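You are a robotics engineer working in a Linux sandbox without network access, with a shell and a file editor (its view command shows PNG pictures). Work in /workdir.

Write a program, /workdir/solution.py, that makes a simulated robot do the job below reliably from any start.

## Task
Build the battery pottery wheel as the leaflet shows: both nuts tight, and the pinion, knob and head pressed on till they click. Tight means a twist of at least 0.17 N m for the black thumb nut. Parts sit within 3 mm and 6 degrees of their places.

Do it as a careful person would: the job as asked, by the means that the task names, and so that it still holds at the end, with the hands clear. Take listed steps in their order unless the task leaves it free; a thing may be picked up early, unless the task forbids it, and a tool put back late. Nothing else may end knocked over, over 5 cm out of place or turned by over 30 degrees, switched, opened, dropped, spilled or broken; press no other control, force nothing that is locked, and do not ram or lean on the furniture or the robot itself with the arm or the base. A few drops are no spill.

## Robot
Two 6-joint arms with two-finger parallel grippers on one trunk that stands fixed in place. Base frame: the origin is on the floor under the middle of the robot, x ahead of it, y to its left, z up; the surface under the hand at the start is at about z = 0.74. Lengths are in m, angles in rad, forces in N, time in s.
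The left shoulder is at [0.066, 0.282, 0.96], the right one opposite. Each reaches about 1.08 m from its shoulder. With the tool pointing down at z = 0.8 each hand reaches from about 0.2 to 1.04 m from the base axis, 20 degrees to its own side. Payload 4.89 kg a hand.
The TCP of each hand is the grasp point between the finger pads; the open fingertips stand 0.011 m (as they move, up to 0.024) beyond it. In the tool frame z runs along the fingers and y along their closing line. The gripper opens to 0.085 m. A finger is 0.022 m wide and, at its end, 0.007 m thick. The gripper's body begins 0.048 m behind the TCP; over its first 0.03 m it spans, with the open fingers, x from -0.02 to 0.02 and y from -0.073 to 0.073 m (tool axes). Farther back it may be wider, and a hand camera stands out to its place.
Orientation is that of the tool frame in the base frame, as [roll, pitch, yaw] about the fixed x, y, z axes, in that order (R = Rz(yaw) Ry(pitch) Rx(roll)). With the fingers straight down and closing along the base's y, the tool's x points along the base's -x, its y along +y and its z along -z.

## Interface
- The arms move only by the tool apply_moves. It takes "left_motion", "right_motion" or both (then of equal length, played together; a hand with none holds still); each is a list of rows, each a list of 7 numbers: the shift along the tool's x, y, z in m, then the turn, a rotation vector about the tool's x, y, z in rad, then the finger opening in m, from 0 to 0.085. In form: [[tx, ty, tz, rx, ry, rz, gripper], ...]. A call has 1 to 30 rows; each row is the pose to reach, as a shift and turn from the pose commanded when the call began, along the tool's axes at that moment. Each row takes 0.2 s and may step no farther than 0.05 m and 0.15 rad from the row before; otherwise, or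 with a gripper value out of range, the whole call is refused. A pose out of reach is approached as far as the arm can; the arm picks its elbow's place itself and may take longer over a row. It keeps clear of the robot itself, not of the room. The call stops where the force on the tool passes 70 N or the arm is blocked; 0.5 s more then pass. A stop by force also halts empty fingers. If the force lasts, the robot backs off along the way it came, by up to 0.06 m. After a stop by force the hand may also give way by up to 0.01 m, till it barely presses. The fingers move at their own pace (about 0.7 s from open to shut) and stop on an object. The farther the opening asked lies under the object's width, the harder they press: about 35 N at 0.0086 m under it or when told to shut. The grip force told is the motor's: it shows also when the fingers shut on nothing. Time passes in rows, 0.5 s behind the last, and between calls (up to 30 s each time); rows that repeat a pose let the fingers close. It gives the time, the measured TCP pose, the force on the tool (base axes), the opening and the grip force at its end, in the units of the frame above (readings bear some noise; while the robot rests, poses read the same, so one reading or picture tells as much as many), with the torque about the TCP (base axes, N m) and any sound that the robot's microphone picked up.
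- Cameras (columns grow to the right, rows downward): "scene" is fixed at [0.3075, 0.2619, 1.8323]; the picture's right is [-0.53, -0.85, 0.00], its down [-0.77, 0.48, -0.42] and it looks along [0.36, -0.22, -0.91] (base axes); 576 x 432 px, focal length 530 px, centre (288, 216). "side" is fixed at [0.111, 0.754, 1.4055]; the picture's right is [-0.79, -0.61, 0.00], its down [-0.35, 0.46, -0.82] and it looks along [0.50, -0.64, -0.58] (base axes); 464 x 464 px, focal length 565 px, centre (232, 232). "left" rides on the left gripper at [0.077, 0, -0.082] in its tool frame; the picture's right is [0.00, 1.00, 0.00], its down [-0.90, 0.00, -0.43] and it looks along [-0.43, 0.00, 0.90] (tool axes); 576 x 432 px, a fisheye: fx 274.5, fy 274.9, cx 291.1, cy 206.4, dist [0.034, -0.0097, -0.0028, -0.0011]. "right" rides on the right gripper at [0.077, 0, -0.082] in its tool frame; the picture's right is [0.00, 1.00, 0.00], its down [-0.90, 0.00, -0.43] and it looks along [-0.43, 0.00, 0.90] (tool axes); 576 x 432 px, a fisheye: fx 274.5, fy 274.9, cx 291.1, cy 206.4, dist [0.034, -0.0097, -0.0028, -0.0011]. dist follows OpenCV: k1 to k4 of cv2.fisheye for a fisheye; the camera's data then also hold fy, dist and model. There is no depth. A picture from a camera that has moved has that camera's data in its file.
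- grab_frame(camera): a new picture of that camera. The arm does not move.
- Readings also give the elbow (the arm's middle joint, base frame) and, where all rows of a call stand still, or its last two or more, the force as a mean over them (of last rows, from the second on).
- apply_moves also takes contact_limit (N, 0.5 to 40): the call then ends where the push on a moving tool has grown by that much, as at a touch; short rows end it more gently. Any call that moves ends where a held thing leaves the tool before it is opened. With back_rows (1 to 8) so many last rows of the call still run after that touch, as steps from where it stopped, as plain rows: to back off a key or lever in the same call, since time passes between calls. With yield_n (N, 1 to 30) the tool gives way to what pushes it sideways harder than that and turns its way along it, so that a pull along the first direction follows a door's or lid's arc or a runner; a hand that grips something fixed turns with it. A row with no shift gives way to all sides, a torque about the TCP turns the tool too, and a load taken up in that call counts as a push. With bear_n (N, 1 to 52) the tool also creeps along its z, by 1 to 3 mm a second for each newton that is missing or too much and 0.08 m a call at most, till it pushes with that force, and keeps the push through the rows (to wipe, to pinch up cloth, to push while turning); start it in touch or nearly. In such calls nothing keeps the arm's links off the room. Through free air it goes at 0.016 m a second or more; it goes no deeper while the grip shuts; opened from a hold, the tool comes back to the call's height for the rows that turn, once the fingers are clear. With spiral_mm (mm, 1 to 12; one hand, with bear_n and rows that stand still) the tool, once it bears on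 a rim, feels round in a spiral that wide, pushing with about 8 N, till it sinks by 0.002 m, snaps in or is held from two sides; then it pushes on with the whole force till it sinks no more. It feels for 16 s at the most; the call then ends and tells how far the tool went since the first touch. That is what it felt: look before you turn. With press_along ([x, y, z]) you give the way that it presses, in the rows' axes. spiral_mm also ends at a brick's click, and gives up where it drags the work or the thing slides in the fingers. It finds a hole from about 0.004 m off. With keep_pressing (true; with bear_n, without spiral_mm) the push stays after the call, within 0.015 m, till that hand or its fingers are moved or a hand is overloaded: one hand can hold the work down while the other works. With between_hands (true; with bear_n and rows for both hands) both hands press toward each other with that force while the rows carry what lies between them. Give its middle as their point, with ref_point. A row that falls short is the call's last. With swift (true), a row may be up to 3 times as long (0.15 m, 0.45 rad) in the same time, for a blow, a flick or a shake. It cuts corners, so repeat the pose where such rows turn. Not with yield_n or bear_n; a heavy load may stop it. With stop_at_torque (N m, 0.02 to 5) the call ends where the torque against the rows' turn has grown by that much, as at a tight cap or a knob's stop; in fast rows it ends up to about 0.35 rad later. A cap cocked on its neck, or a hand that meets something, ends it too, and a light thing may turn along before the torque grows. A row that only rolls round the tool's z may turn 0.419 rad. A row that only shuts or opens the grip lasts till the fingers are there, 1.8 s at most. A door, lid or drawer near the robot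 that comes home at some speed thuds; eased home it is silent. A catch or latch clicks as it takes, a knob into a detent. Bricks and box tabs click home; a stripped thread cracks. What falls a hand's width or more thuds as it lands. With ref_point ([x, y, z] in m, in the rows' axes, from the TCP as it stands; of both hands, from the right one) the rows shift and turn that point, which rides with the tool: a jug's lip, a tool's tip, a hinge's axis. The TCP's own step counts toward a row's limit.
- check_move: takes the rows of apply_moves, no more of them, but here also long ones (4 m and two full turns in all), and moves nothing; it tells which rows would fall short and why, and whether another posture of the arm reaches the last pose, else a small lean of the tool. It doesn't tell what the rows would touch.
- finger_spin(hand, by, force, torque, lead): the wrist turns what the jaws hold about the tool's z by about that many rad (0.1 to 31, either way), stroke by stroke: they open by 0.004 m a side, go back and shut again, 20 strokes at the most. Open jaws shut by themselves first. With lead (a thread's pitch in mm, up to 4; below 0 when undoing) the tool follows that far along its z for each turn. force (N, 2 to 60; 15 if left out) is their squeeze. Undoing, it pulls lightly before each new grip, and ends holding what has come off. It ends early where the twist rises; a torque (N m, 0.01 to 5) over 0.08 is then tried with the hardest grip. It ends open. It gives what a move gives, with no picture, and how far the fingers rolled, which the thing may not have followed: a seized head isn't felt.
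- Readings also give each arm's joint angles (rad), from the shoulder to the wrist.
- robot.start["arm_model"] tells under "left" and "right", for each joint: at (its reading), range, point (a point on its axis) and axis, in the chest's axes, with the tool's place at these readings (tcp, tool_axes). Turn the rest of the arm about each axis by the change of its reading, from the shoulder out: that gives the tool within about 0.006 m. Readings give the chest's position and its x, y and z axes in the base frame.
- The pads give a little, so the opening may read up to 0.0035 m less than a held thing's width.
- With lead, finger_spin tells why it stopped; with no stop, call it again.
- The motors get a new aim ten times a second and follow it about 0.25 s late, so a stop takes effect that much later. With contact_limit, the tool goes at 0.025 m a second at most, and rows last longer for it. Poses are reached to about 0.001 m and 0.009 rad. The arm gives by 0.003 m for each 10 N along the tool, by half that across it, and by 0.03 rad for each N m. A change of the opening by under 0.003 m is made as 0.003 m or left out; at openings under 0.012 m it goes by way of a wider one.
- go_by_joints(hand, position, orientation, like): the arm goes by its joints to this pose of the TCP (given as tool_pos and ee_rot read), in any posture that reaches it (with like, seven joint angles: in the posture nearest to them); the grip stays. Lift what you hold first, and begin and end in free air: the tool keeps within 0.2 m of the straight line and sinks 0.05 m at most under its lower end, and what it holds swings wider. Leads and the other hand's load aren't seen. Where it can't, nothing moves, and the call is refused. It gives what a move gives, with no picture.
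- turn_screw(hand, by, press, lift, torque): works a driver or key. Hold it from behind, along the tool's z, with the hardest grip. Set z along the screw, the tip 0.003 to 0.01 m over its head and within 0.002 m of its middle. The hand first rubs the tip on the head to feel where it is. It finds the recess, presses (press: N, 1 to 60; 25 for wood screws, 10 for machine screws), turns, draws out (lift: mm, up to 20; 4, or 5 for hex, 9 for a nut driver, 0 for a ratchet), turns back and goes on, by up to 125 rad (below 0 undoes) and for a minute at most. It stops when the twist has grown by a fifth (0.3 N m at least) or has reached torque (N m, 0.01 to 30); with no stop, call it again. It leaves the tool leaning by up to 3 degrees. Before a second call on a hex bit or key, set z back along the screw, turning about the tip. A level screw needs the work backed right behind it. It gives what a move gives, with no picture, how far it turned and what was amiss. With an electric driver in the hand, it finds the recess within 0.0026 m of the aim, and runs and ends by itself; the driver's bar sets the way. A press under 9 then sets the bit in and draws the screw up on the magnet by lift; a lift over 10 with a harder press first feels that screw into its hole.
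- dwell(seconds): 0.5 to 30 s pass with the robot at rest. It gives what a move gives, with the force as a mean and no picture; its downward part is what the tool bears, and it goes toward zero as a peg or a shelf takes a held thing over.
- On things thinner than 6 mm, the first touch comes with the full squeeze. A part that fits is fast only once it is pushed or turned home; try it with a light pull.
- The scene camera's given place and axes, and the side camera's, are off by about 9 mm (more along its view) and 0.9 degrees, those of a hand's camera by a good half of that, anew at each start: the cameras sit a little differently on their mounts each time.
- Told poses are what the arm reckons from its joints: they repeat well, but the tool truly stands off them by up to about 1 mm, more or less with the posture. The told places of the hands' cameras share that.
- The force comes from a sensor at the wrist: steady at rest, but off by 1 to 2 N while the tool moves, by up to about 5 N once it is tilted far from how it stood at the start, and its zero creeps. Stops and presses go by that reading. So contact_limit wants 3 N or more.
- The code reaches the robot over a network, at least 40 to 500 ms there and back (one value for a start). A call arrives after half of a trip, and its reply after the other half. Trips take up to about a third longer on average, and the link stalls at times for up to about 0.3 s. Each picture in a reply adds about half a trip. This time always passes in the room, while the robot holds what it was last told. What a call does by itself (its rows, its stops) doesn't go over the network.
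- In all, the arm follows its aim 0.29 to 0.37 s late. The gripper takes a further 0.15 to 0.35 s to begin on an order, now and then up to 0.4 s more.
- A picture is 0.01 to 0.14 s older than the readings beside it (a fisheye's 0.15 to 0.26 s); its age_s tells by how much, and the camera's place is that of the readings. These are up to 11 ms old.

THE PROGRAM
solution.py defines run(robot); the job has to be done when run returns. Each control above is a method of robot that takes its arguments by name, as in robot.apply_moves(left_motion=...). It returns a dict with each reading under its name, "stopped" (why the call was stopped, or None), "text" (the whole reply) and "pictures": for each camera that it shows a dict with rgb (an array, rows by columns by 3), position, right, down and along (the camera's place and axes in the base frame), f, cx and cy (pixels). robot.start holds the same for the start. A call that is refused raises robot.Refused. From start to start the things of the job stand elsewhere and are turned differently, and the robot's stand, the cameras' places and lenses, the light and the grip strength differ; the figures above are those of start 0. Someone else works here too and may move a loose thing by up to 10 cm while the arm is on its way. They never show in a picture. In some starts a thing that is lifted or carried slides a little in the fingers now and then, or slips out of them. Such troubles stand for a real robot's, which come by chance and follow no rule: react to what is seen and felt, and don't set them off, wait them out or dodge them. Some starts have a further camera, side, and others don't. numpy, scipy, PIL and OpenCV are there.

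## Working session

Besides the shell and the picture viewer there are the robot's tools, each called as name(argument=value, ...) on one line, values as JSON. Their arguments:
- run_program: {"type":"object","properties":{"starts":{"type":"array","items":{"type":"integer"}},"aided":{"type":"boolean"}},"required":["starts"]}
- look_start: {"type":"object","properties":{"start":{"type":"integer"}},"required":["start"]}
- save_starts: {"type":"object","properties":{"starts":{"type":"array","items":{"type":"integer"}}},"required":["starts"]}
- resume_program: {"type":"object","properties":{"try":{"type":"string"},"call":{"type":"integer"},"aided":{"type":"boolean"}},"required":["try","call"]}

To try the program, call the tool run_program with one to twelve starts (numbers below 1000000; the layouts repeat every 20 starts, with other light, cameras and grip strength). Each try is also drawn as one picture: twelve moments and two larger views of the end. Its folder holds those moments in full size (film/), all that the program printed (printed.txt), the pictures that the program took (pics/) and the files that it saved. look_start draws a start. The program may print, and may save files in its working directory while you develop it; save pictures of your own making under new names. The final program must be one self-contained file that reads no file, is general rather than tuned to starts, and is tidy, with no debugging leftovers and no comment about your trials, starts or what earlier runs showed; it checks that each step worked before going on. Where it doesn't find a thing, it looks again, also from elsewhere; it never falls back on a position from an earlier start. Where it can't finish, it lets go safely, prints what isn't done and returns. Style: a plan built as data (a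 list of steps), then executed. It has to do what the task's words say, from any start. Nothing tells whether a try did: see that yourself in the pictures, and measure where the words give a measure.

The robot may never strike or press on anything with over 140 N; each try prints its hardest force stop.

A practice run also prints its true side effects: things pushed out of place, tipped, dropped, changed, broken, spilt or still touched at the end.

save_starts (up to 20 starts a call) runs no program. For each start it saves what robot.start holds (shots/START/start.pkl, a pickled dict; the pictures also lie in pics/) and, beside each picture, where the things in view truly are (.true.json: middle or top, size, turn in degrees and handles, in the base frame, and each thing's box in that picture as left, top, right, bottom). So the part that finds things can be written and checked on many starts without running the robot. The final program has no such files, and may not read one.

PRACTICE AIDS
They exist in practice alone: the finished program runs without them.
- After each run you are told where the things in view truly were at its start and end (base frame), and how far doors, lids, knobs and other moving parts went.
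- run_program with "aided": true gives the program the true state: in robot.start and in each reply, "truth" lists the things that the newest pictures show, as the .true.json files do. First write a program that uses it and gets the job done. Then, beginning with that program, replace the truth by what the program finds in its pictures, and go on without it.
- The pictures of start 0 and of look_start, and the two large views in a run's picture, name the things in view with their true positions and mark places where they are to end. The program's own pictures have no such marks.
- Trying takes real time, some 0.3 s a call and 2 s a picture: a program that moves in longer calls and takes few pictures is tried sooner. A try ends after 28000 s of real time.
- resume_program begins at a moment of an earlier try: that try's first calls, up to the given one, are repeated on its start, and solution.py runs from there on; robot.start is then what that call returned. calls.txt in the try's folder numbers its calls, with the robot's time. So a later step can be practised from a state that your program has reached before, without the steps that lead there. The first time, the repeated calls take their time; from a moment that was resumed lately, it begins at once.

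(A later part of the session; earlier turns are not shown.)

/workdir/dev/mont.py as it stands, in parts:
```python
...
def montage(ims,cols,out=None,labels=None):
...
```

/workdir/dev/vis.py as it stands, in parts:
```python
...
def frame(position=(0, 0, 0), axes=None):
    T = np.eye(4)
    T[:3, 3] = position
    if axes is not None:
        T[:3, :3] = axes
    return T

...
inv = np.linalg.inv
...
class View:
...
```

View /workdir/tmp/a.png

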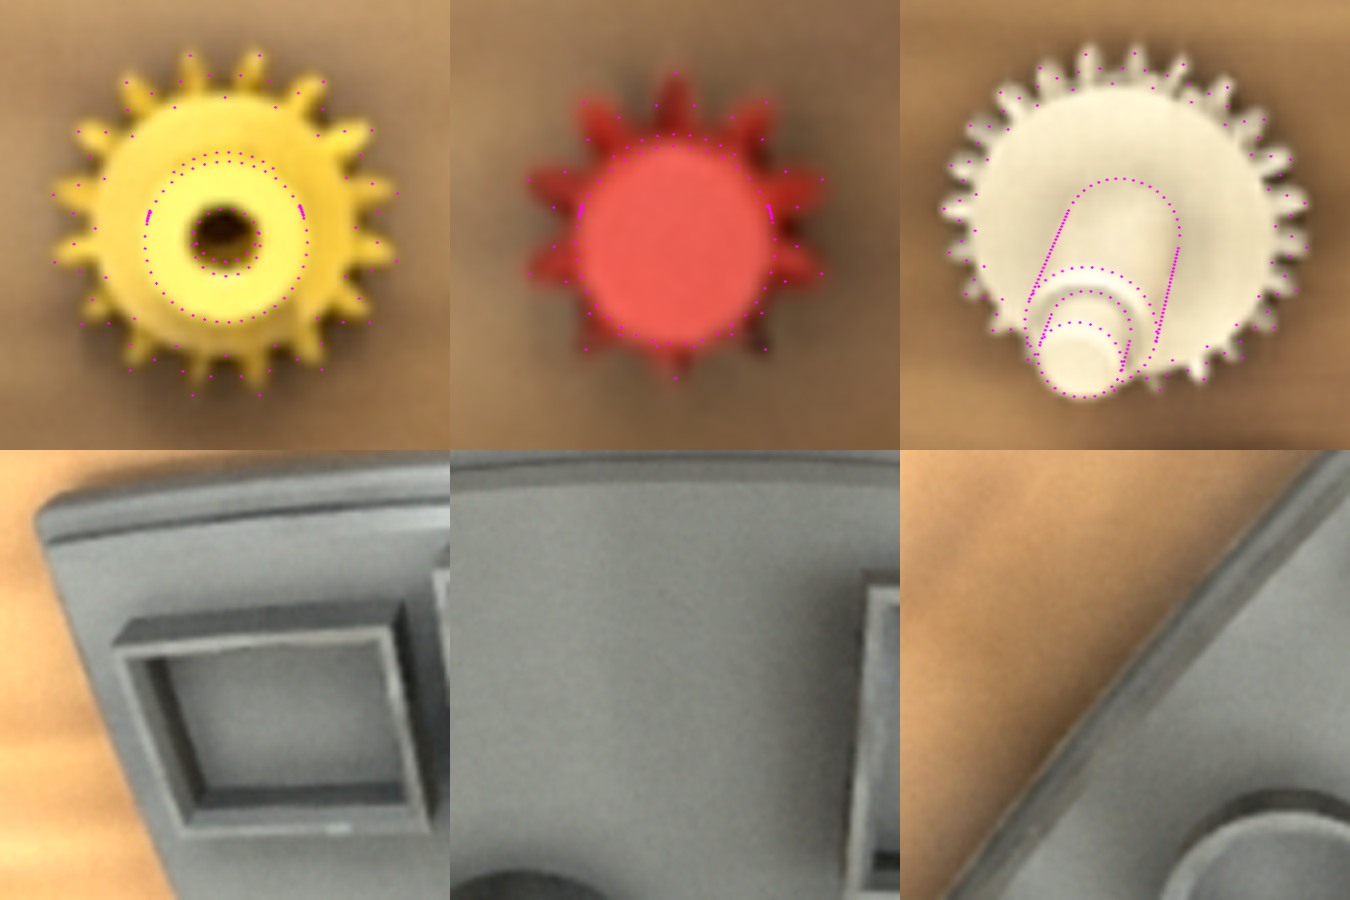

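```bash
cd /workdir; ls; ls dev runs; cat dev/vis.py
```

```text
dev
pics
runs
shots
solution.py
start0
tmp
dev:
__pycache__
arm.py
ba.py
dims.py
geo.py
mont.py
vis.py
xlib.py

runs:
002_start0
003_start12
004_start12
005_start12
006_start0
006_start1
006_start2
006_start3
006_start4
006_start5
import numpy as np, cv2
from scipy.spatial.transform import Rotation
MM = 0.001

def rot(vector):
    return Rotation.from_rotvec(vector).as_matrix()

def frame(position=(0, 0, 0), axes=None):
    T = np.eye(4)
    T[:3, 3] = position
    if axes is not None:
        T[:3, :3] = axes
    return T

def upright(x, y, z, yaw=0.0):
    return frame((x, y, z), rot([0, 0, yaw]))

def nudge(step):
    return frame(step[:3], rot(step[3:]))

def carry(T, points):
    return np.asarray(points) @ T[:3, :3].T + T[:3, 3]

inv = np.linalg.inv

def unit(v):
    return v / np.maximum(np.linalg.norm(v, axis=-1, keepdims=True), 1e-12)

class Lathe:
    def __init__(self, colour, profile, at=(0, 0), drawn=True):
        self.colour, self.drawn = colour, drawn
        self.profile = np.array(profile, float) * MM
        self.at = np.array([*at, 0.0]) * MM

    def hit(self, eye, d):
        o = eye - self.at
        best = np.full(len(d), np.inf)
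        for (r0, z0), (r1, z1) in zip(self.profile, self.profile[1:]):
            if z0 == z1:
                t = (z0 - o[2]) / d[:, 2]
                r = np.hypot(o[0] + t * d[:, 0], o[1] + t * d[:, 1])
                found = [(t, (r >= min(r0, r1)) & (r <= max(r0, r1)))]
            else:
                k = (r1 - r0) / (z1 - z0)
                r = r0 + k * (o[2] - z0)
                a = d[:, 0] ** 2 + d[:, 1] ** 2 - (k * d[:, 2]) ** 2
                b = o[0] * d[:, 0] + o[1] * d[:, 1] - r * k * d[:, 2]
                root = b * b - a * (o[0] ** 2 + o[1] ** 2 - r * r)
                found = []
                for sign in (-1, 1):
                    t = (sign * np.sqrt(np.maximum(root, 0)) - b) / a
                    z = o[2] + t * d[:, 2]
                    found.append((t, (root > 0) & (z >= min(z0, z1)) & (z <= max(z0, z1))))
            for t, inside in found:
                best = np.where(inside & (t > 0) & (t < best), t, best)
        return best

    def curves(self, eye, step):
        o = eye - self.at
        for r, z in self.profile:
            if r > 0:
                a = np.linspace(0, 2 * np.pi, max(12, int(6.283 * r / step)) + 1)
                yield self.at + np.c_[r * np.cos(a), r * np.sin(a), z + 0 * a]
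        for (r0, z0), (r1, z1) in zip(self.profile, self.profile[1:]):
            if z1 > z0:
                c = (r0 + (r1 - r0) * (o[2] - z0) / (z1 - z0)) / np.hypot(o[0], o[1])
                if abs(c) < 1:
                    for a in np.arctan2(o[1], o[0]) + np.array([-1, 1]) * np.arccos(c):
                        ends = [[(r + 2e-5) * np.cos(a), (r + 2e-5) * np.sin(a), z] for r, z in ((r0, z0), (r1, z1))]
                        yield self.at + line(*ends, step)

def line(a, b, step):
    return np.linspace(a, b, int(np.linalg.norm(np.subtract(b, a)) / step + 0.4137) + 2)

class Prism:
    def __init__(self, colour, outline, z0, z1, drawn=True):
        self.colour, self.drawn = colour, drawn
        self.outline, self.z = np.array(outline, float) * MM, (z0 * MM, z1 * MM)
        side = unit(np.roll(self.outline, -1, 0) - self.outline)
        self.normals = np.r_[np.c_[side[:, 1], -side[:, 0], 0 * side[:, 0]], [[0, 0, -1], [0, 0, 1]]]
        self.offsets = np.r_[(self.normals[:-2, :2] * self.outline).sum(1), -self.z[0], self.z[1]]

    def hit(self, eye, d):
        rate = d @ self.normals.T + 1e-15
        t = (self.offsets - self.normals @ eye) / rate
        enter, leave = np.where(rate < 0, t, 0).max(1), np.where(rate > 0, t, np.inf).min(1)
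        return np.where(enter < leave, enter, np.inf)

    def curves(self, eye, step):
        for a, b in zip(self.outline, np.roll(self.outline, -1, 0)):
            for z in self.z:
                yield line([*a, z], [*b, z], step)
            yield line([*a, self.z[0]], [*a, self.z[1]], step)

def box(colour, x, y, dx, dy, z0, z1, drawn=True):
    corners = [(x + i * dx / 2, y + j * dy / 2) for i, j in ((-1, -1), (1, -1), (1, 1), (-1, 1))]
    return Prism(colour, corners, z0, z1, drawn)

def pocket(colour, x, y, dx, dy, wall, z0, z1):
    return ([box(colour, x + s * (dx + wall) / 2, y, wall, dy + 2 * wall, z0, z1) for s in (-1, 1)]
            + [box(colour, x, y + s * (dy + wall) / 2, dx + 2 * wall, wall, z0, z1) for s in (-1, 1)])

def cast(scene, eye, d):
    depth, which = np.full(len(d), np.inf), np.full(len(d), -1)
    k = 0
    for solids, T in scene:
        o, local = carry(inv(T), eye), d @ T[:3, :3] + 1e-12
        for s in solids:
            t = s.hit(o, local)
            which[t < depth] = k
            depth = np.minimum(depth, t)
            k += 1
    return depth, which

def outline(solids, eye, step):
    curves = [c for s in solids if s.drawn for c in s.curves(eye, step)]
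    return (np.concatenate([(c[1:] + c[:-1]) / 2 for c in curves]),
            np.concatenate([unit(np.diff(c, axis=0)) for c in curves]))

class View:
    def __init__(self, picture):
        self.rgb = picture['rgb']
        u, _, vt = np.linalg.svd(np.c_[picture['right'], picture['down'], picture['along']])
        self.told = frame(picture['position'], u @ vt)
        self.pose = self.told
        self.focal = np.array([picture['f'], picture.get('fy', picture['f'])])
        self.centre = np.array([picture['cx'], picture['cy']])
        self.dist = picture.get('dist')
        smooth = cv2.GaussianBlur(self.rgb.astype(np.float32), (0, 0), 0.6)
        self.smooth = smooth
        self.slopes = [cv2.Scharr(smooth, -1, 1 - k, k, scale=1 / 32) for k in (0, 1)]

    def bend(self, angle):
        return 1 + np.polyval([*self.dist[::-1], 0], angle * angle)

    def pixels(self, q):
        r = np.maximum(np.hypot(q[..., 0], q[..., 1]), 1e-9)
        angle = np.arctan2(r, q[..., 2])
        scale = 1 / q[..., 2] if self.dist is None else angle * self.bend(angle) / r
        return self.centre + self.focal * q[..., :2] * scale[..., None]

    def project(self, points):
        return self.pixels(carry(inv(self.pose), points))

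    def rays(self, uv):
        xy = (np.asarray(uv, float) - self.centre) / self.focal
        r = np.linalg.norm(xy, axis=-1, keepdims=True)
        angle = np.arctan(r) if self.dist is None else r
        for _ in range(0 if self.dist is None else 5):
            angle = r / self.bend(angle)
        return np.concatenate([unit(xy) * np.sin(angle), np.cos(angle)], -1) @ self.pose[:3, :3].T

    def inside(self, uv):
        size = np.array(self.rgb.shape[1::-1])
        ok = ((uv > 3) & (uv < size - 4)).all(-1)
        return ok if self.dist is None else ok & (np.linalg.norm(uv - self.centre, axis=-1) < 285)

def sample(image, uv):
    flat = uv.reshape(-1, 2).astype(np.float32)
    n = len(flat)
    flat = np.resize(flat, (n // 1024 + 1, 1024, 2))
    out = cv2.remap(image, flat, None, cv2.INTER_LINEAR, borderMode=cv2.BORDER_REPLICATE)
    return out.reshape(-1, *image.shape[2:])[:n].reshape(*uv.shape[:-1], *image.shape[2:])

def visible(view, scene, points):
    eye = view.pose[:3, 3]
    return view.inside(view.project(points)) & (cast(scene, eye, unit(points - eye))[0] > np.linalg.norm(points - eye, axis=1) - 0.4 * MM)

def normals(view, points, tangents):
    uv = view.project(points)
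    t = unit(view.project(points + 0.1 * MM * tangents) - uv)
    return uv, np.c_[-t[:, 1], t[:, 0]]

def response(view, uv, n):
    gx, gy = (sample(g, uv) for g in view.slopes)
    nx, ny = n[..., :1], n[..., 1:]
    across, along = np.linalg.norm(gx * nx + gy * ny, axis=-1), np.linalg.norm(gy * nx - gx * ny, axis=-1)
    return across * across ** 2 / (across ** 2 + 2 * along ** 2 + 1e-6)

def nearest_edge(view, uv, n, reach):
    s = np.arange(-np.ceil(4 * reach) - 2, np.ceil(4 * reach) + 3) / 2
    r = response(view, uv[:, None] + s[:, None] * n[:, None], n[:, None])
    a, b, c = r[:, :-2], r[:, 1:-1], r[:, 2:]
    merit = np.where((b >= a) & (b > c), np.sqrt(b), 0) * np.exp(-0.5 * (s[1:-1] / reach) ** 2)
    i, k = np.arange(len(uv)), merit.argmax(1)
    a, b, c = a[i, k], b[i, k], c[i, k]
    offset = s[k + 1] + 0.25 * (a - c) / np.minimum(a - 2 * b + c, -1e-6)
    strength = np.where(merit[i, k] > 0, b * b / (b * b + 36), 0)
    return np.where(strength > 0, offset, 0), strength
```

```bash
cd /workdir; cat dev/dims.py; cat dev/xlib.py; cat dev/arm.py; cat dev/mont.py; cat solution.py
```

```text
from vis import *
from mont import montage
import pickle
def dimfit(views,build,P,free,reaches=(3,2,1.5,1,1,0.8,0.8),step=1.5*MM,pervw=0,occl=None):
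    """P: dict of params incl. X,Y,Z (mm), YAW (deg), M0..M5 (mm, mrad)"""
    P=dict(P); keys=list(free)
    E=[np.zeros(6) for v in views]
    def state(P):
        return build(P),upright(P['X']*MM,P['Y']*MM,P['Z']*MM,np.radians(P['YAW'])),nudge(np.array([P[f'M{i}'] for i in range(6)])*MM)
    for reach in reaches:
        S,T,M=state(P); pert=[state({**P,k:P[k]+1e-3}) for k in keys]
        H=np.eye(len(keys))*0.3; g=np.zeros(len(keys)); st=[]; back=[]
        for v,e in zip(views,E):
            v.pose=v.told@M@nudge(e*MM); eye=carry(inv(T),v.pose[:3,3]); p,t=outline(S,eye,step); W=carry(T,p)
            ok=visible(v,[(S,T)]+(occl(v) if occl else []),W)
            uv,n=normals(v,W[ok],t[ok]@T[:3,:3].T); off,w=nearest_edge(v,uv,n,reach); w=w/(1+(off/(0.5*reach))**2)
            J=[]
            for k,(S2,T2,M2) in zip(keys,pert):
                p2=p if k in('X','Y','Z','YAW') or k[0]=='M' else outline(S2,eye,step)[0]
                J.append(((v.pixels(carry(inv(v.told@M2@nudge(e*MM))@T2,p2[ok]))-uv)*n).sum(1)/1e-3 if len(p2)==len(p) else 0*off)
            J=np.array(J).T
            A=J.T@(J*w[:,None]); b=J.T@(w*off)
            if pervw:
                K=np.array([((v.pixels(carry(inv(v.pose@nudge(np.eye(6)[i]*1e-6)),W[ok]))-uv)*n).sum(1)/1e-3 for i in range(6)]).T
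                pr=np.diag(1/np.array([1,1,1,3,3,3.])**2)/pervw**2
                D=np.linalg.inv(K.T@(K*w[:,None])+pr); B=J.T@(K*w[:,None]); c=K.T@(w*off)-pr@e
                A=A-B@D@B.T; b=b-B@D@c; back.append((D,B,c))
            H+=A; g+=b; st.append((np.sqrt((w*off**2).sum()/w.sum()),w.mean()))
        d=np.linalg.solve(H,g)
        for k,x in zip(keys,d): P[k]+=x
        for e,(D,B,c) in zip(E,back): e+=D@(c-B.T@d)
    print('rms,w',np.mean(st,0).round(2),' '.join(f'{k}={P[k]:.2f}' for k in keys))
    S,T,M=state(P)
    for v,e in zip(views,E): v.pose=v.told@M@nudge(e*MM)
    return P,S,T,np.array(E)
def overlay(v,S,T,size=600,others=(),margin=8):
    p,t=outline(S,carry(inv(T),v.pose[:3,3]),1.2*MM); W=carry(T,p); a=v.project(W); uv=a[visible(v,[(S,T)]+list(others),W)]
    c=(a.max(0)+a.min(0))/2; h=(a.max(0)-a.min(0)).max()/2+margin; s=size/2/h
    im=cv2.warpAffine(v.rgb,np.array([[s,0,size/2-s*c[0]],[0,s,size/2-s*c[1]]]),(size,size),flags=cv2.INTER_CUBIC)
    for q in (uv-c)*s+size/2: cv2.circle(im,tuple((q*16).astype(int)),12,(255,0,255),-1,cv2.LINE_AA,4)
    return im
def rod(col,steps,at=(0,0),z=0,hole=0):
    pr=[(hole,z)]
    for r,top in steps: pr+=[(r,z),(r,top)]; z=top
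    return Lathe(col,pr+[(hole,z)]+([pr[0]] if hole else []),at)
def finger_boxes(w):
    tip=-32.6+np.sqrt(57**2-(w/2-6.7)**2)
    return [b for s in(-1,1) for b in (box('f',0,s*(w/2+6),24,14,tip-42,tip+1),box('f',0,s*(w/2+20),42,38,-70,tip-34))]+[box('f',0,0,70,100,-120,-55)]
class Gear(Lathe):
    def __init__(s,colour,teeth,root,tip,z,wr,wt):
        super().__init__(colour,[(0,0),((root+tip)/2,0),((root+tip)/2,z),(0,z)])
        pts=[complex(r,w)*np.exp(2j*np.pi*k/teeth) for k in range(teeth+1) for r,w in((root,-wr),(tip,-wt),(tip,wt),(root,wr))][:-3]
        s.rim=np.c_[np.real(pts),np.imag(pts),np.full(len(pts),z)]*MM
    def curves(s,eye,step):
        yield s.rim
import numpy as np, os, pickle, sys
from scipy.spatial.transform import Rotation as Rot
sys.path.insert(0,'/workdir/dev')
from arm import *
LOG=[]
def save(): pickle.dump(LOG,open('log.pkl','wb'))
class Hand:
    def __init__(s,robot,name):
        s.r=robot; s.n=name; s.read(robot.start); s.sync(); s.g=robot.start[name+'_gripper_width']; s.g=min(s.g,0.085)
        if 'arm_model' in robot.start: s.arm=Arm(robot.start,name)
    def read(s,o):
        s.o=o; s.mp=np.array(o[s.n+'_tool_pos']); s.mR=Rot.from_euler('xyz',o[s.n+'_ee_rot']).as_matrix(); s.q=np.array(o[s.n+'_joint angles'])[[0,1,3,4,5,6]]
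    def sync(s): s.p=s.mp.copy(); s.R=s.mR.copy()
    def go(s,p,R=None,step=0.045,hold=0,**kw):
        R=s.R if R is None else R; p=np.array(p,float)
        while True:
            d=s.R.T@(p-s.p); w=Rot.from_matrix(s.R.T@R).as_rotvec()
            n=int(max(1,np.ceil(np.linalg.norm(d)/step),np.ceil(np.linalg.norm(w)/0.14)))
            m=min(n,30-hold)
            rows=[[float(v) for v in list(d*k/n)+list(w*k/n)+[s.g]] for k in list(range(1,m+1))+[m]*hold]
            o=s.r.apply_moves(**{s.n+'_motion':rows},**kw); s.read(o)
            s.p=s.p+s.R@d*m/n; s.R=s.R@rv(w*m/n)
            if o['stopped']: print('STOP',o['stopped']); s.sync()
            elif np.linalg.norm(s.mp-s.p)>0.004 and 'bear_n' not in kw: print('SHORT',s.mp,s.p,o['text'][:200]); s.sync(); return o
            if n==m or o['stopped']: return o
    def err(s): return ((s.mp-s.p)*1000).round(1), (Rot.from_matrix(s.mR@s.R.T).as_rotvec()*1000).round(1)
    def snap(s,tag):
        g=s.r.grab_frame(camera=s.n); c=g['pictures'][s.n]
        LOG.append(dict(tag=tag,hand=s.n,cam=c,p=s.p.copy(),R=s.R.copy(),mp=s.mp.copy(),mR=s.mR.copy(),q=s.q.copy(),w=s.o[s.n+'_gripper_width'],truth=g.get('truth')))
        return c
def pose(yaw,tilt=0,roll=0):
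    """yaw: heading in which the camera looks; tilt>0 leans the fingers that way"""
    return rv([0,0,yaw])@rv([0,-tilt,0])@rv([roll,0,0])@DOWN
CAMP=np.array([0.077,0,-0.081]); CAMZ=np.array([-0.4305,0,0.9026])
def aim(target,dist,R): return np.array(target)-R@(CAMZ*dist+CAMP)
def truth_all(robot): return {(t['name'],tuple(t['centre'])):t for t in robot.start['truth']}
import numpy as np
from scipy.spatial.transform import Rotation as Rot
def rv(w):
    t=np.linalg.norm(w)
    if t<1e-12: return np.eye(3)
    k=np.asarray(w)/t; K=np.array([[0,-k[2],k[1]],[k[2],0,-k[0]],[-k[1],k[0],0]])
    return np.eye(3)+np.sin(t)*K+(1-np.cos(t))*K@K
class Arm:
    def __init__(s,start,n):
        m=start['arm_model'][n]; s.j=[0,1,3,4,5,6]
        s.at=np.array(m['at'])[s.j]; s.pt=np.array(m['point'])[s.j]+start['chest position']; s.ax=np.array(m['axis'])[s.j]; s.rng=np.array(m['range'])[s.j]
        s.tcp=np.array(m['tcp'])+start['chest position']; s.R=np.array(m['tool_axes']).T
    def fk(s,q):
        R=np.eye(3);t=np.zeros(3);P=[];A=[]
        for i in range(6):
            P.append(R@s.pt[i]+t);A.append(R@s.ax[i]); r=rv(s.ax[i]*(q[i]-s.at[i])); t=t+R@(s.pt[i]-r@s.pt[i]); R=R@r
        return R@s.tcp+t,R@s.R,np.array(P),np.array(A)
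    def ik(s,p,R,q=None):
        q=s.at.copy() if q is None else q.copy()
        for _ in range(60):
            t,r,P,A=s.fk(q); e=np.r_[p-t,Rot.from_matrix(R@r.T).as_rotvec()]
            if np.abs(e).max()<1e-4: return q
            J=np.r_[np.cross(A,t-P).T,A.T]; d=J.T@np.linalg.solve(J@J.T+1e-4*np.eye(6),e)
            q=np.clip(q+d*min(1,0.3/np.abs(d).max()),s.rng[:,0],s.rng[:,1])
        return None
DOWN=np.diag([-1.,1,-1])
import sys, cv2, numpy as np
def montage(ims,cols,out=None,labels=None):
    h=max(i.shape[0] for i in ims); w=max(i.shape[1] for i in ims); rows=(len(ims)+cols-1)//cols
    W=np.zeros((h*rows,w*cols,3),np.uint8)
    for k,i in enumerate(ims):
        if i.ndim==2: i=np.dstack([i]*3)
        y,x=h*(k//cols),w*(k%cols); W[y:y+i.shape[0],x:x+i.shape[1]]=i
        if labels: cv2.putText(W,str(labels[k]),(x+3,y+14),0,0.45,(0,255,255),1,cv2.LINE_AA)
    if out: cv2.imwrite(out,W[...,::-1])
    return W
if __name__=='__main__':
    cols=int(sys.argv[1]); sc=float(sys.argv[2]); fs=sys.argv[3:]
    montage([cv2.resize(cv2.imread(f)[...,::-1],None,fx=sc,fy=sc,interpolation=cv2.INTER_AREA if sc<1 else cv2.INTER_CUBIC) for f in fs],cols,'/workdir/tmp/a.png',[f.split('/')[-1][:-4] for f in fs])
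import sys, time; sys.path.insert(0,'/workdir/dev')
from xlib import *
def both(L,R,pl,Rl,pr,Rr):
    st=[(H.R.T@(np.array(p)-H.p),Rot.from_matrix(H.R.T@Rm).as_rotvec()) for H,p,Rm in((L,pl,Rl),(R,pr,Rr))]
    n=int(max(max(np.ceil(np.linalg.norm(d)/0.048),np.ceil(np.linalg.norm(w)/0.145)) for d,w in st))
    rows=[[[float(v) for v in list(d*k/n)+list(w*k/n)+[0.085]] for k in range(1,n+1)] for d,w in st]
    o=L.r.apply_moves(left_motion=rows[0],right_motion=rows[1])
    for H,p,Rm in((L,pl,Rl),(R,pr,Rr)):
        H.read(o); H.p=np.array(p,float); H.R=Rm
        if o['stopped'] or np.linalg.norm(H.mp-H.p)>0.004: print('SHORT',o['text'][:300]); H.sync()
def run(robot):
    t0=time.time()
    L=Hand(robot,'left'); R=Hand(robot,'right'); d=np.radians
    ch=[t for t in robot.start['truth'] if t['name']=='wheel chassis'][0]
    for x,yl,yr in ((0.57,0.14,-0.38),(0.78,0.14,-0.38),(0.78,0.42,-0.10),(0.57,0.42,-0.10)):
        both(L,R,[x,yl,1.04],pose(0),[x,yr,1.04],pose(0)); L.snap('survey'); R.snap('survey')
    c=np.array(ch['centre']); c[2]=0.755
    for H,sg in ((R,-1),(L,1)):
        az=np.arctan2(c[1]-sg*0.42,c[0]-0.06)
        for yaw,t in ((-75,-10),(0,20),(75,0)):
            Rm=pose(az+d(yaw),d(t)); p=aim(c,0.22,Rm); u=np.array([np.cos(az),np.sin(az),0])
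            while np.hypot(p[0]-0.06,p[1]-sg*0.42)>0.87 or H.arm.ik(p+0.02*u,Rm,H.q) is None: p-=0.01*u
            H.go(p,Rm); H.snap('cal')
        if H is R: H.go([0.5,-0.4,1.0],pose(0))
    save(); print(t0,time.time())
```

View /workdir/start0/pics/000_scene.png

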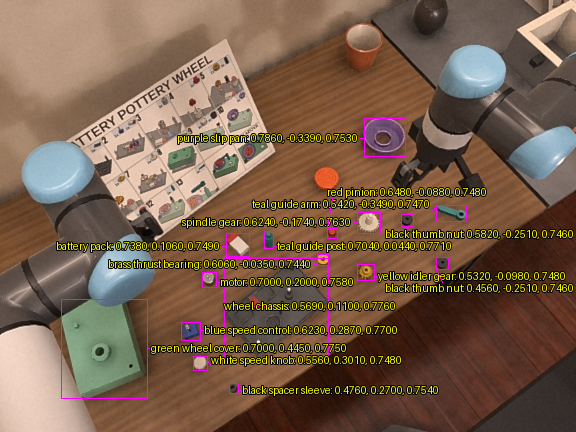

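```bash
cd /workdir; ls runs/002_start0/pics; cat > tmp/m.py <<'E'
import sys; sys.path.insert(0,'/workdir/dev')
import pickle
from mont import montage
L=pickle.load(open('runs/006_start1/log.pkl','rb'))
montage([e['cam']['rgb'] for e in L[:9]],3,'tmp/a.png',[e['tag']+e['hand'] for e in L])
E
python3 tmp/m.py
```

```text
000_left.json
000_left.png
000_right.json
000_right.png
000_scene.json
000_scene.png
000_side.json
000_side.png
002_left.json
002_left.png
004_left.json
004_left.png
007_left.json
007_left.png
009_left.json
009_left.png
011_left.json
011_left.png
014_left.json
014_left.png
016_left.json
016_left.png
018_left.json
018_left.png
021_left.json
021_left.png
023_left.json
023_left.png
025_left.json
025_left.png
028_left.json
028_left.png
030_left.json
030_left.png
032_left.json
032_left.png
035_left.json
035_left.png
```

View /workdir/tmp/a.png

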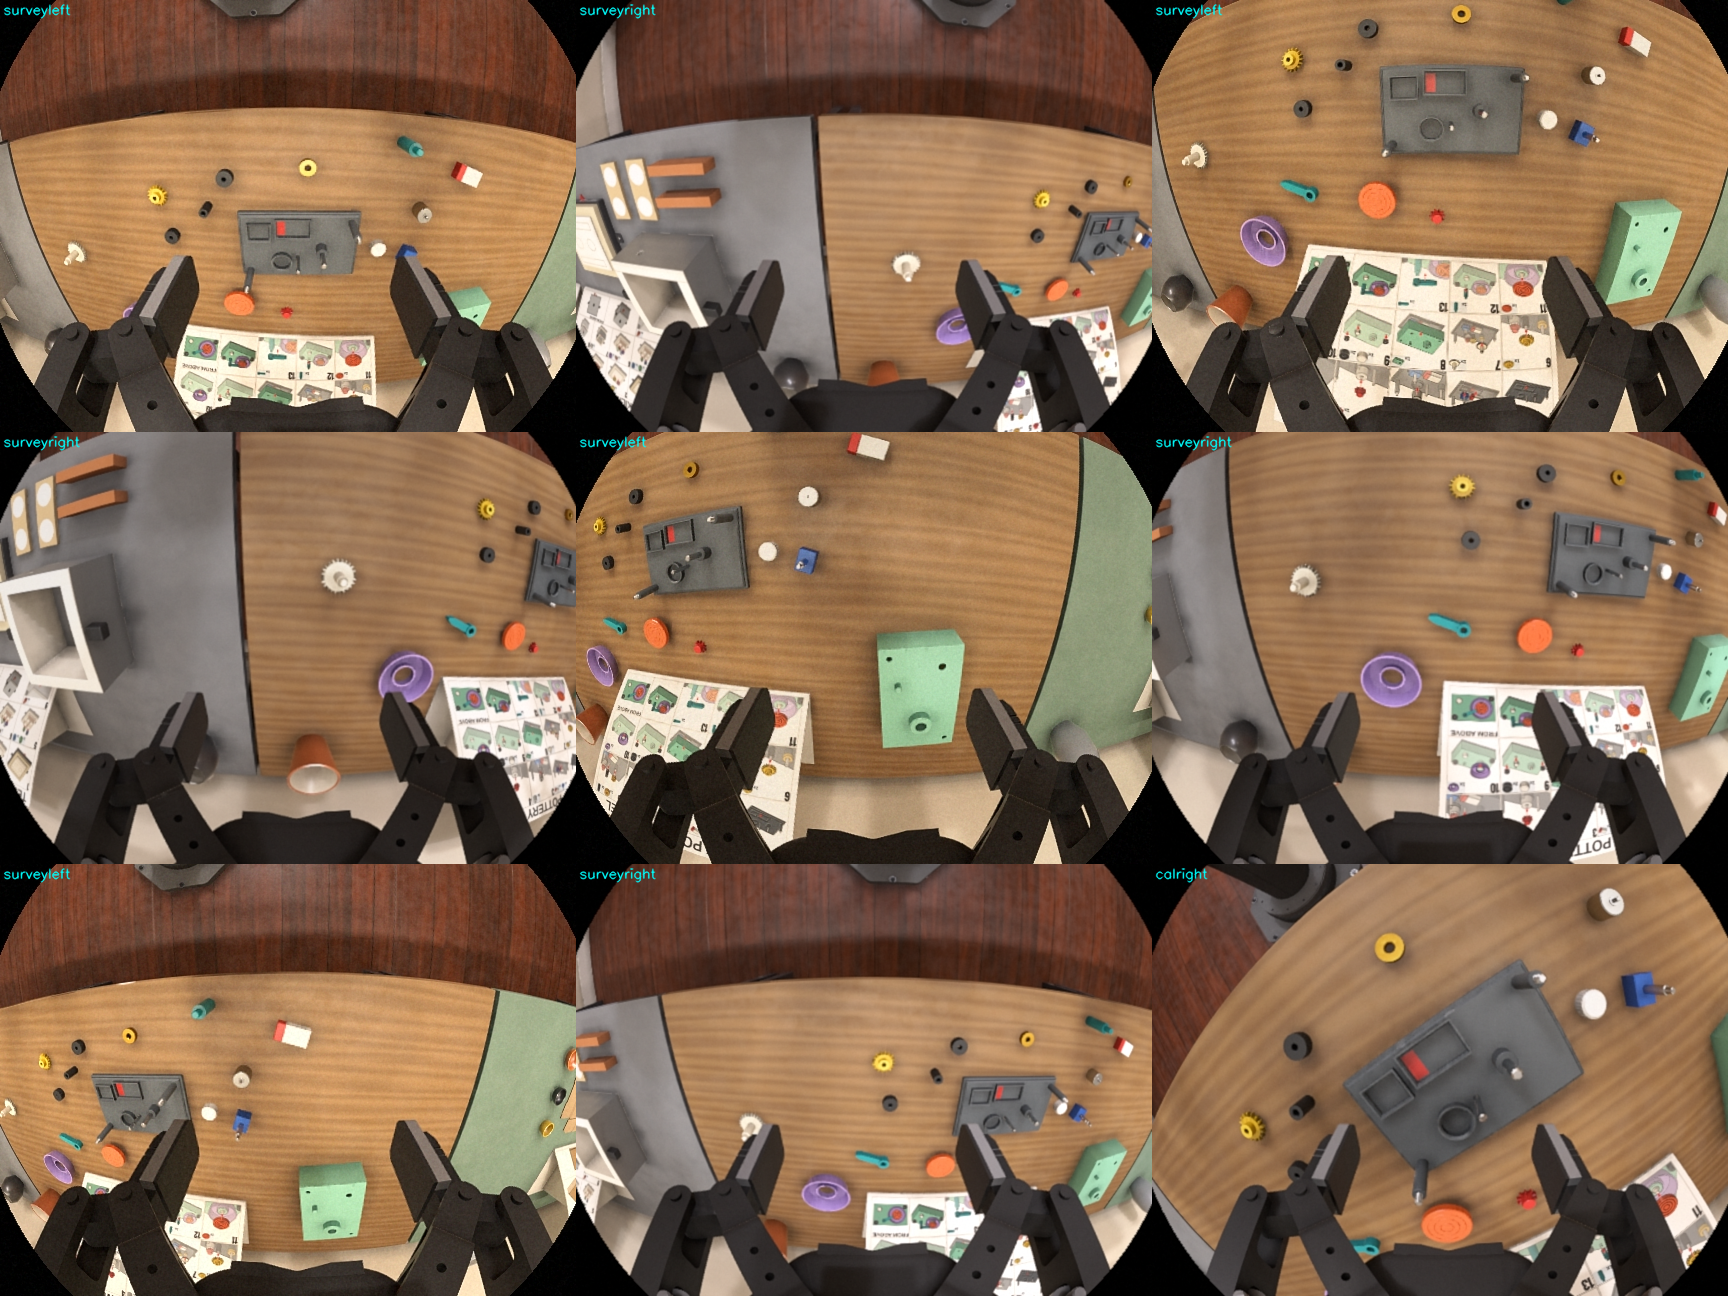

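```bash
cd /workdir; cat > tmp/m.py <<'E'
import sys; sys.path.insert(0,'/workdir/dev')
import pickle,glob
from vis import *
Ms=[]
for f in glob.glob('runs/00[3-6]*/log.pkl'):
    for e in pickle.load(open(f,'rb')):
        v=View(e['cam']); M=inv(frame(e['mp'],e['mR']))@v.told
        Ms.append([e['hand']=='left',*M[:3,3]*1000,*Rotation.from_matrix(M[:3,:3]).as_euler('xyz',degrees=True)])
Ms=np.array(Ms)
for h in (0,1):
    m=Ms[Ms[:,0]==h]; print(len(m),m.mean(0).round(3),m.std(0).round(3))
print(e['truth'][0]); print({k:v for k,v in e['cam'].items() if k!='rgb'})
L=pickle.load(open('runs/005_start12/log.pkl','rb')); print([(e['tag'],e['hand']) for e in L])
from mont import montage
montage([e['cam']['rgb'] for e in L[:6]],3,'tmp/a.png',[e['tag']+e['hand'] for e in L])
E
python3 tmp/m.py; python3 -c "
import pickle;s=pickle.load(open('/workdir/shots/0/start.pkl','rb'));print(s.keys());print(s['arm_model']['left'])"
```

```text
78 [ 0.0000e+00  7.6333e+01 -3.6900e-01 -7.9867e+01 -2.5479e+01 -3.0000e-03
  8.9971e+01] [0.    0.888 0.563 0.991 0.062 0.079 0.081]
123 [ 1.0000e+00  7.6868e+01  3.6000e-02 -8.1391e+01 -2.5487e+01  4.0000e-03
  8.9951e+01] [0.    0.543 0.356 1.023 0.056 0.065 0.074]
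dict_keys(['stopped', 'text', 'clock', 'left_tool_pos', 'left_ee_rot', 'left_force', 'left_wrist_torque', 'left_gripper_width', 'left_finger_force', 'left_joint angles', 'left_elbow', 'right_tool_pos', 'right_ee_rot', 'right_force', 'right_wrist_torque', 'right_gripper_width', 'right_finger_force', 'right_joint angles', 'right_elbow', 'chest position', 'chest axes', 'pictures', 'arm_model'])
{'at': [-0.04241, 0.3625, 0.0, 1.40359, 1.76558, 1.57045, -0.04224], 'range': [[-2.96706, 2.96706], [-1.65806, 1.95477], [0.0, 0.0], [0.03491, 2.86234], [-1.15192, 4.76475], [-2.96706, 2.96706], [-3.05433, 3.05433]], 'point': [[0.06, 0.42, 0.0], [0.0658, 0.2821, 0.0], [0.0658, 0.2821, 0.0], [0.2109, 0.4194, 0.3974], [0.5951, 0.4357, 0.3213], [0.6005, 0.3088, 0.3213], [0.7003, 0.313, 0.2212]], 'axis': [[0.0, 0.0, -1.0], [-0.0423, 0.9991, 0.0], [0.0, 0.0, 0.0], [-0.0423, 0.9991, 0.0], [0.0423, -0.9991, 0.0], [0.9991, 0.0423, -0.0005], [0.0005, 0.0003, 1.0]], 'slides': [False, False, False, False, False, False, False], 'tcp': [0.7002, 0.3129, 0.0792], 'tool_axes': [[-1.0, -0.0001, 0.0005], [-0.0001, 1.0, -0.0003], [-0.0005, -0.0003, -1.0]]}Traceback (most recent call last):
  File "/workdir/tmp/m.py", line 12, in <module>
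    print(e['truth'][0]); print({k:v for k,v in e['cam'].items() if k!='rgb'})
          ~~~~~~~~~~^^^
TypeError: 'NoneType' object is not subscriptable
```

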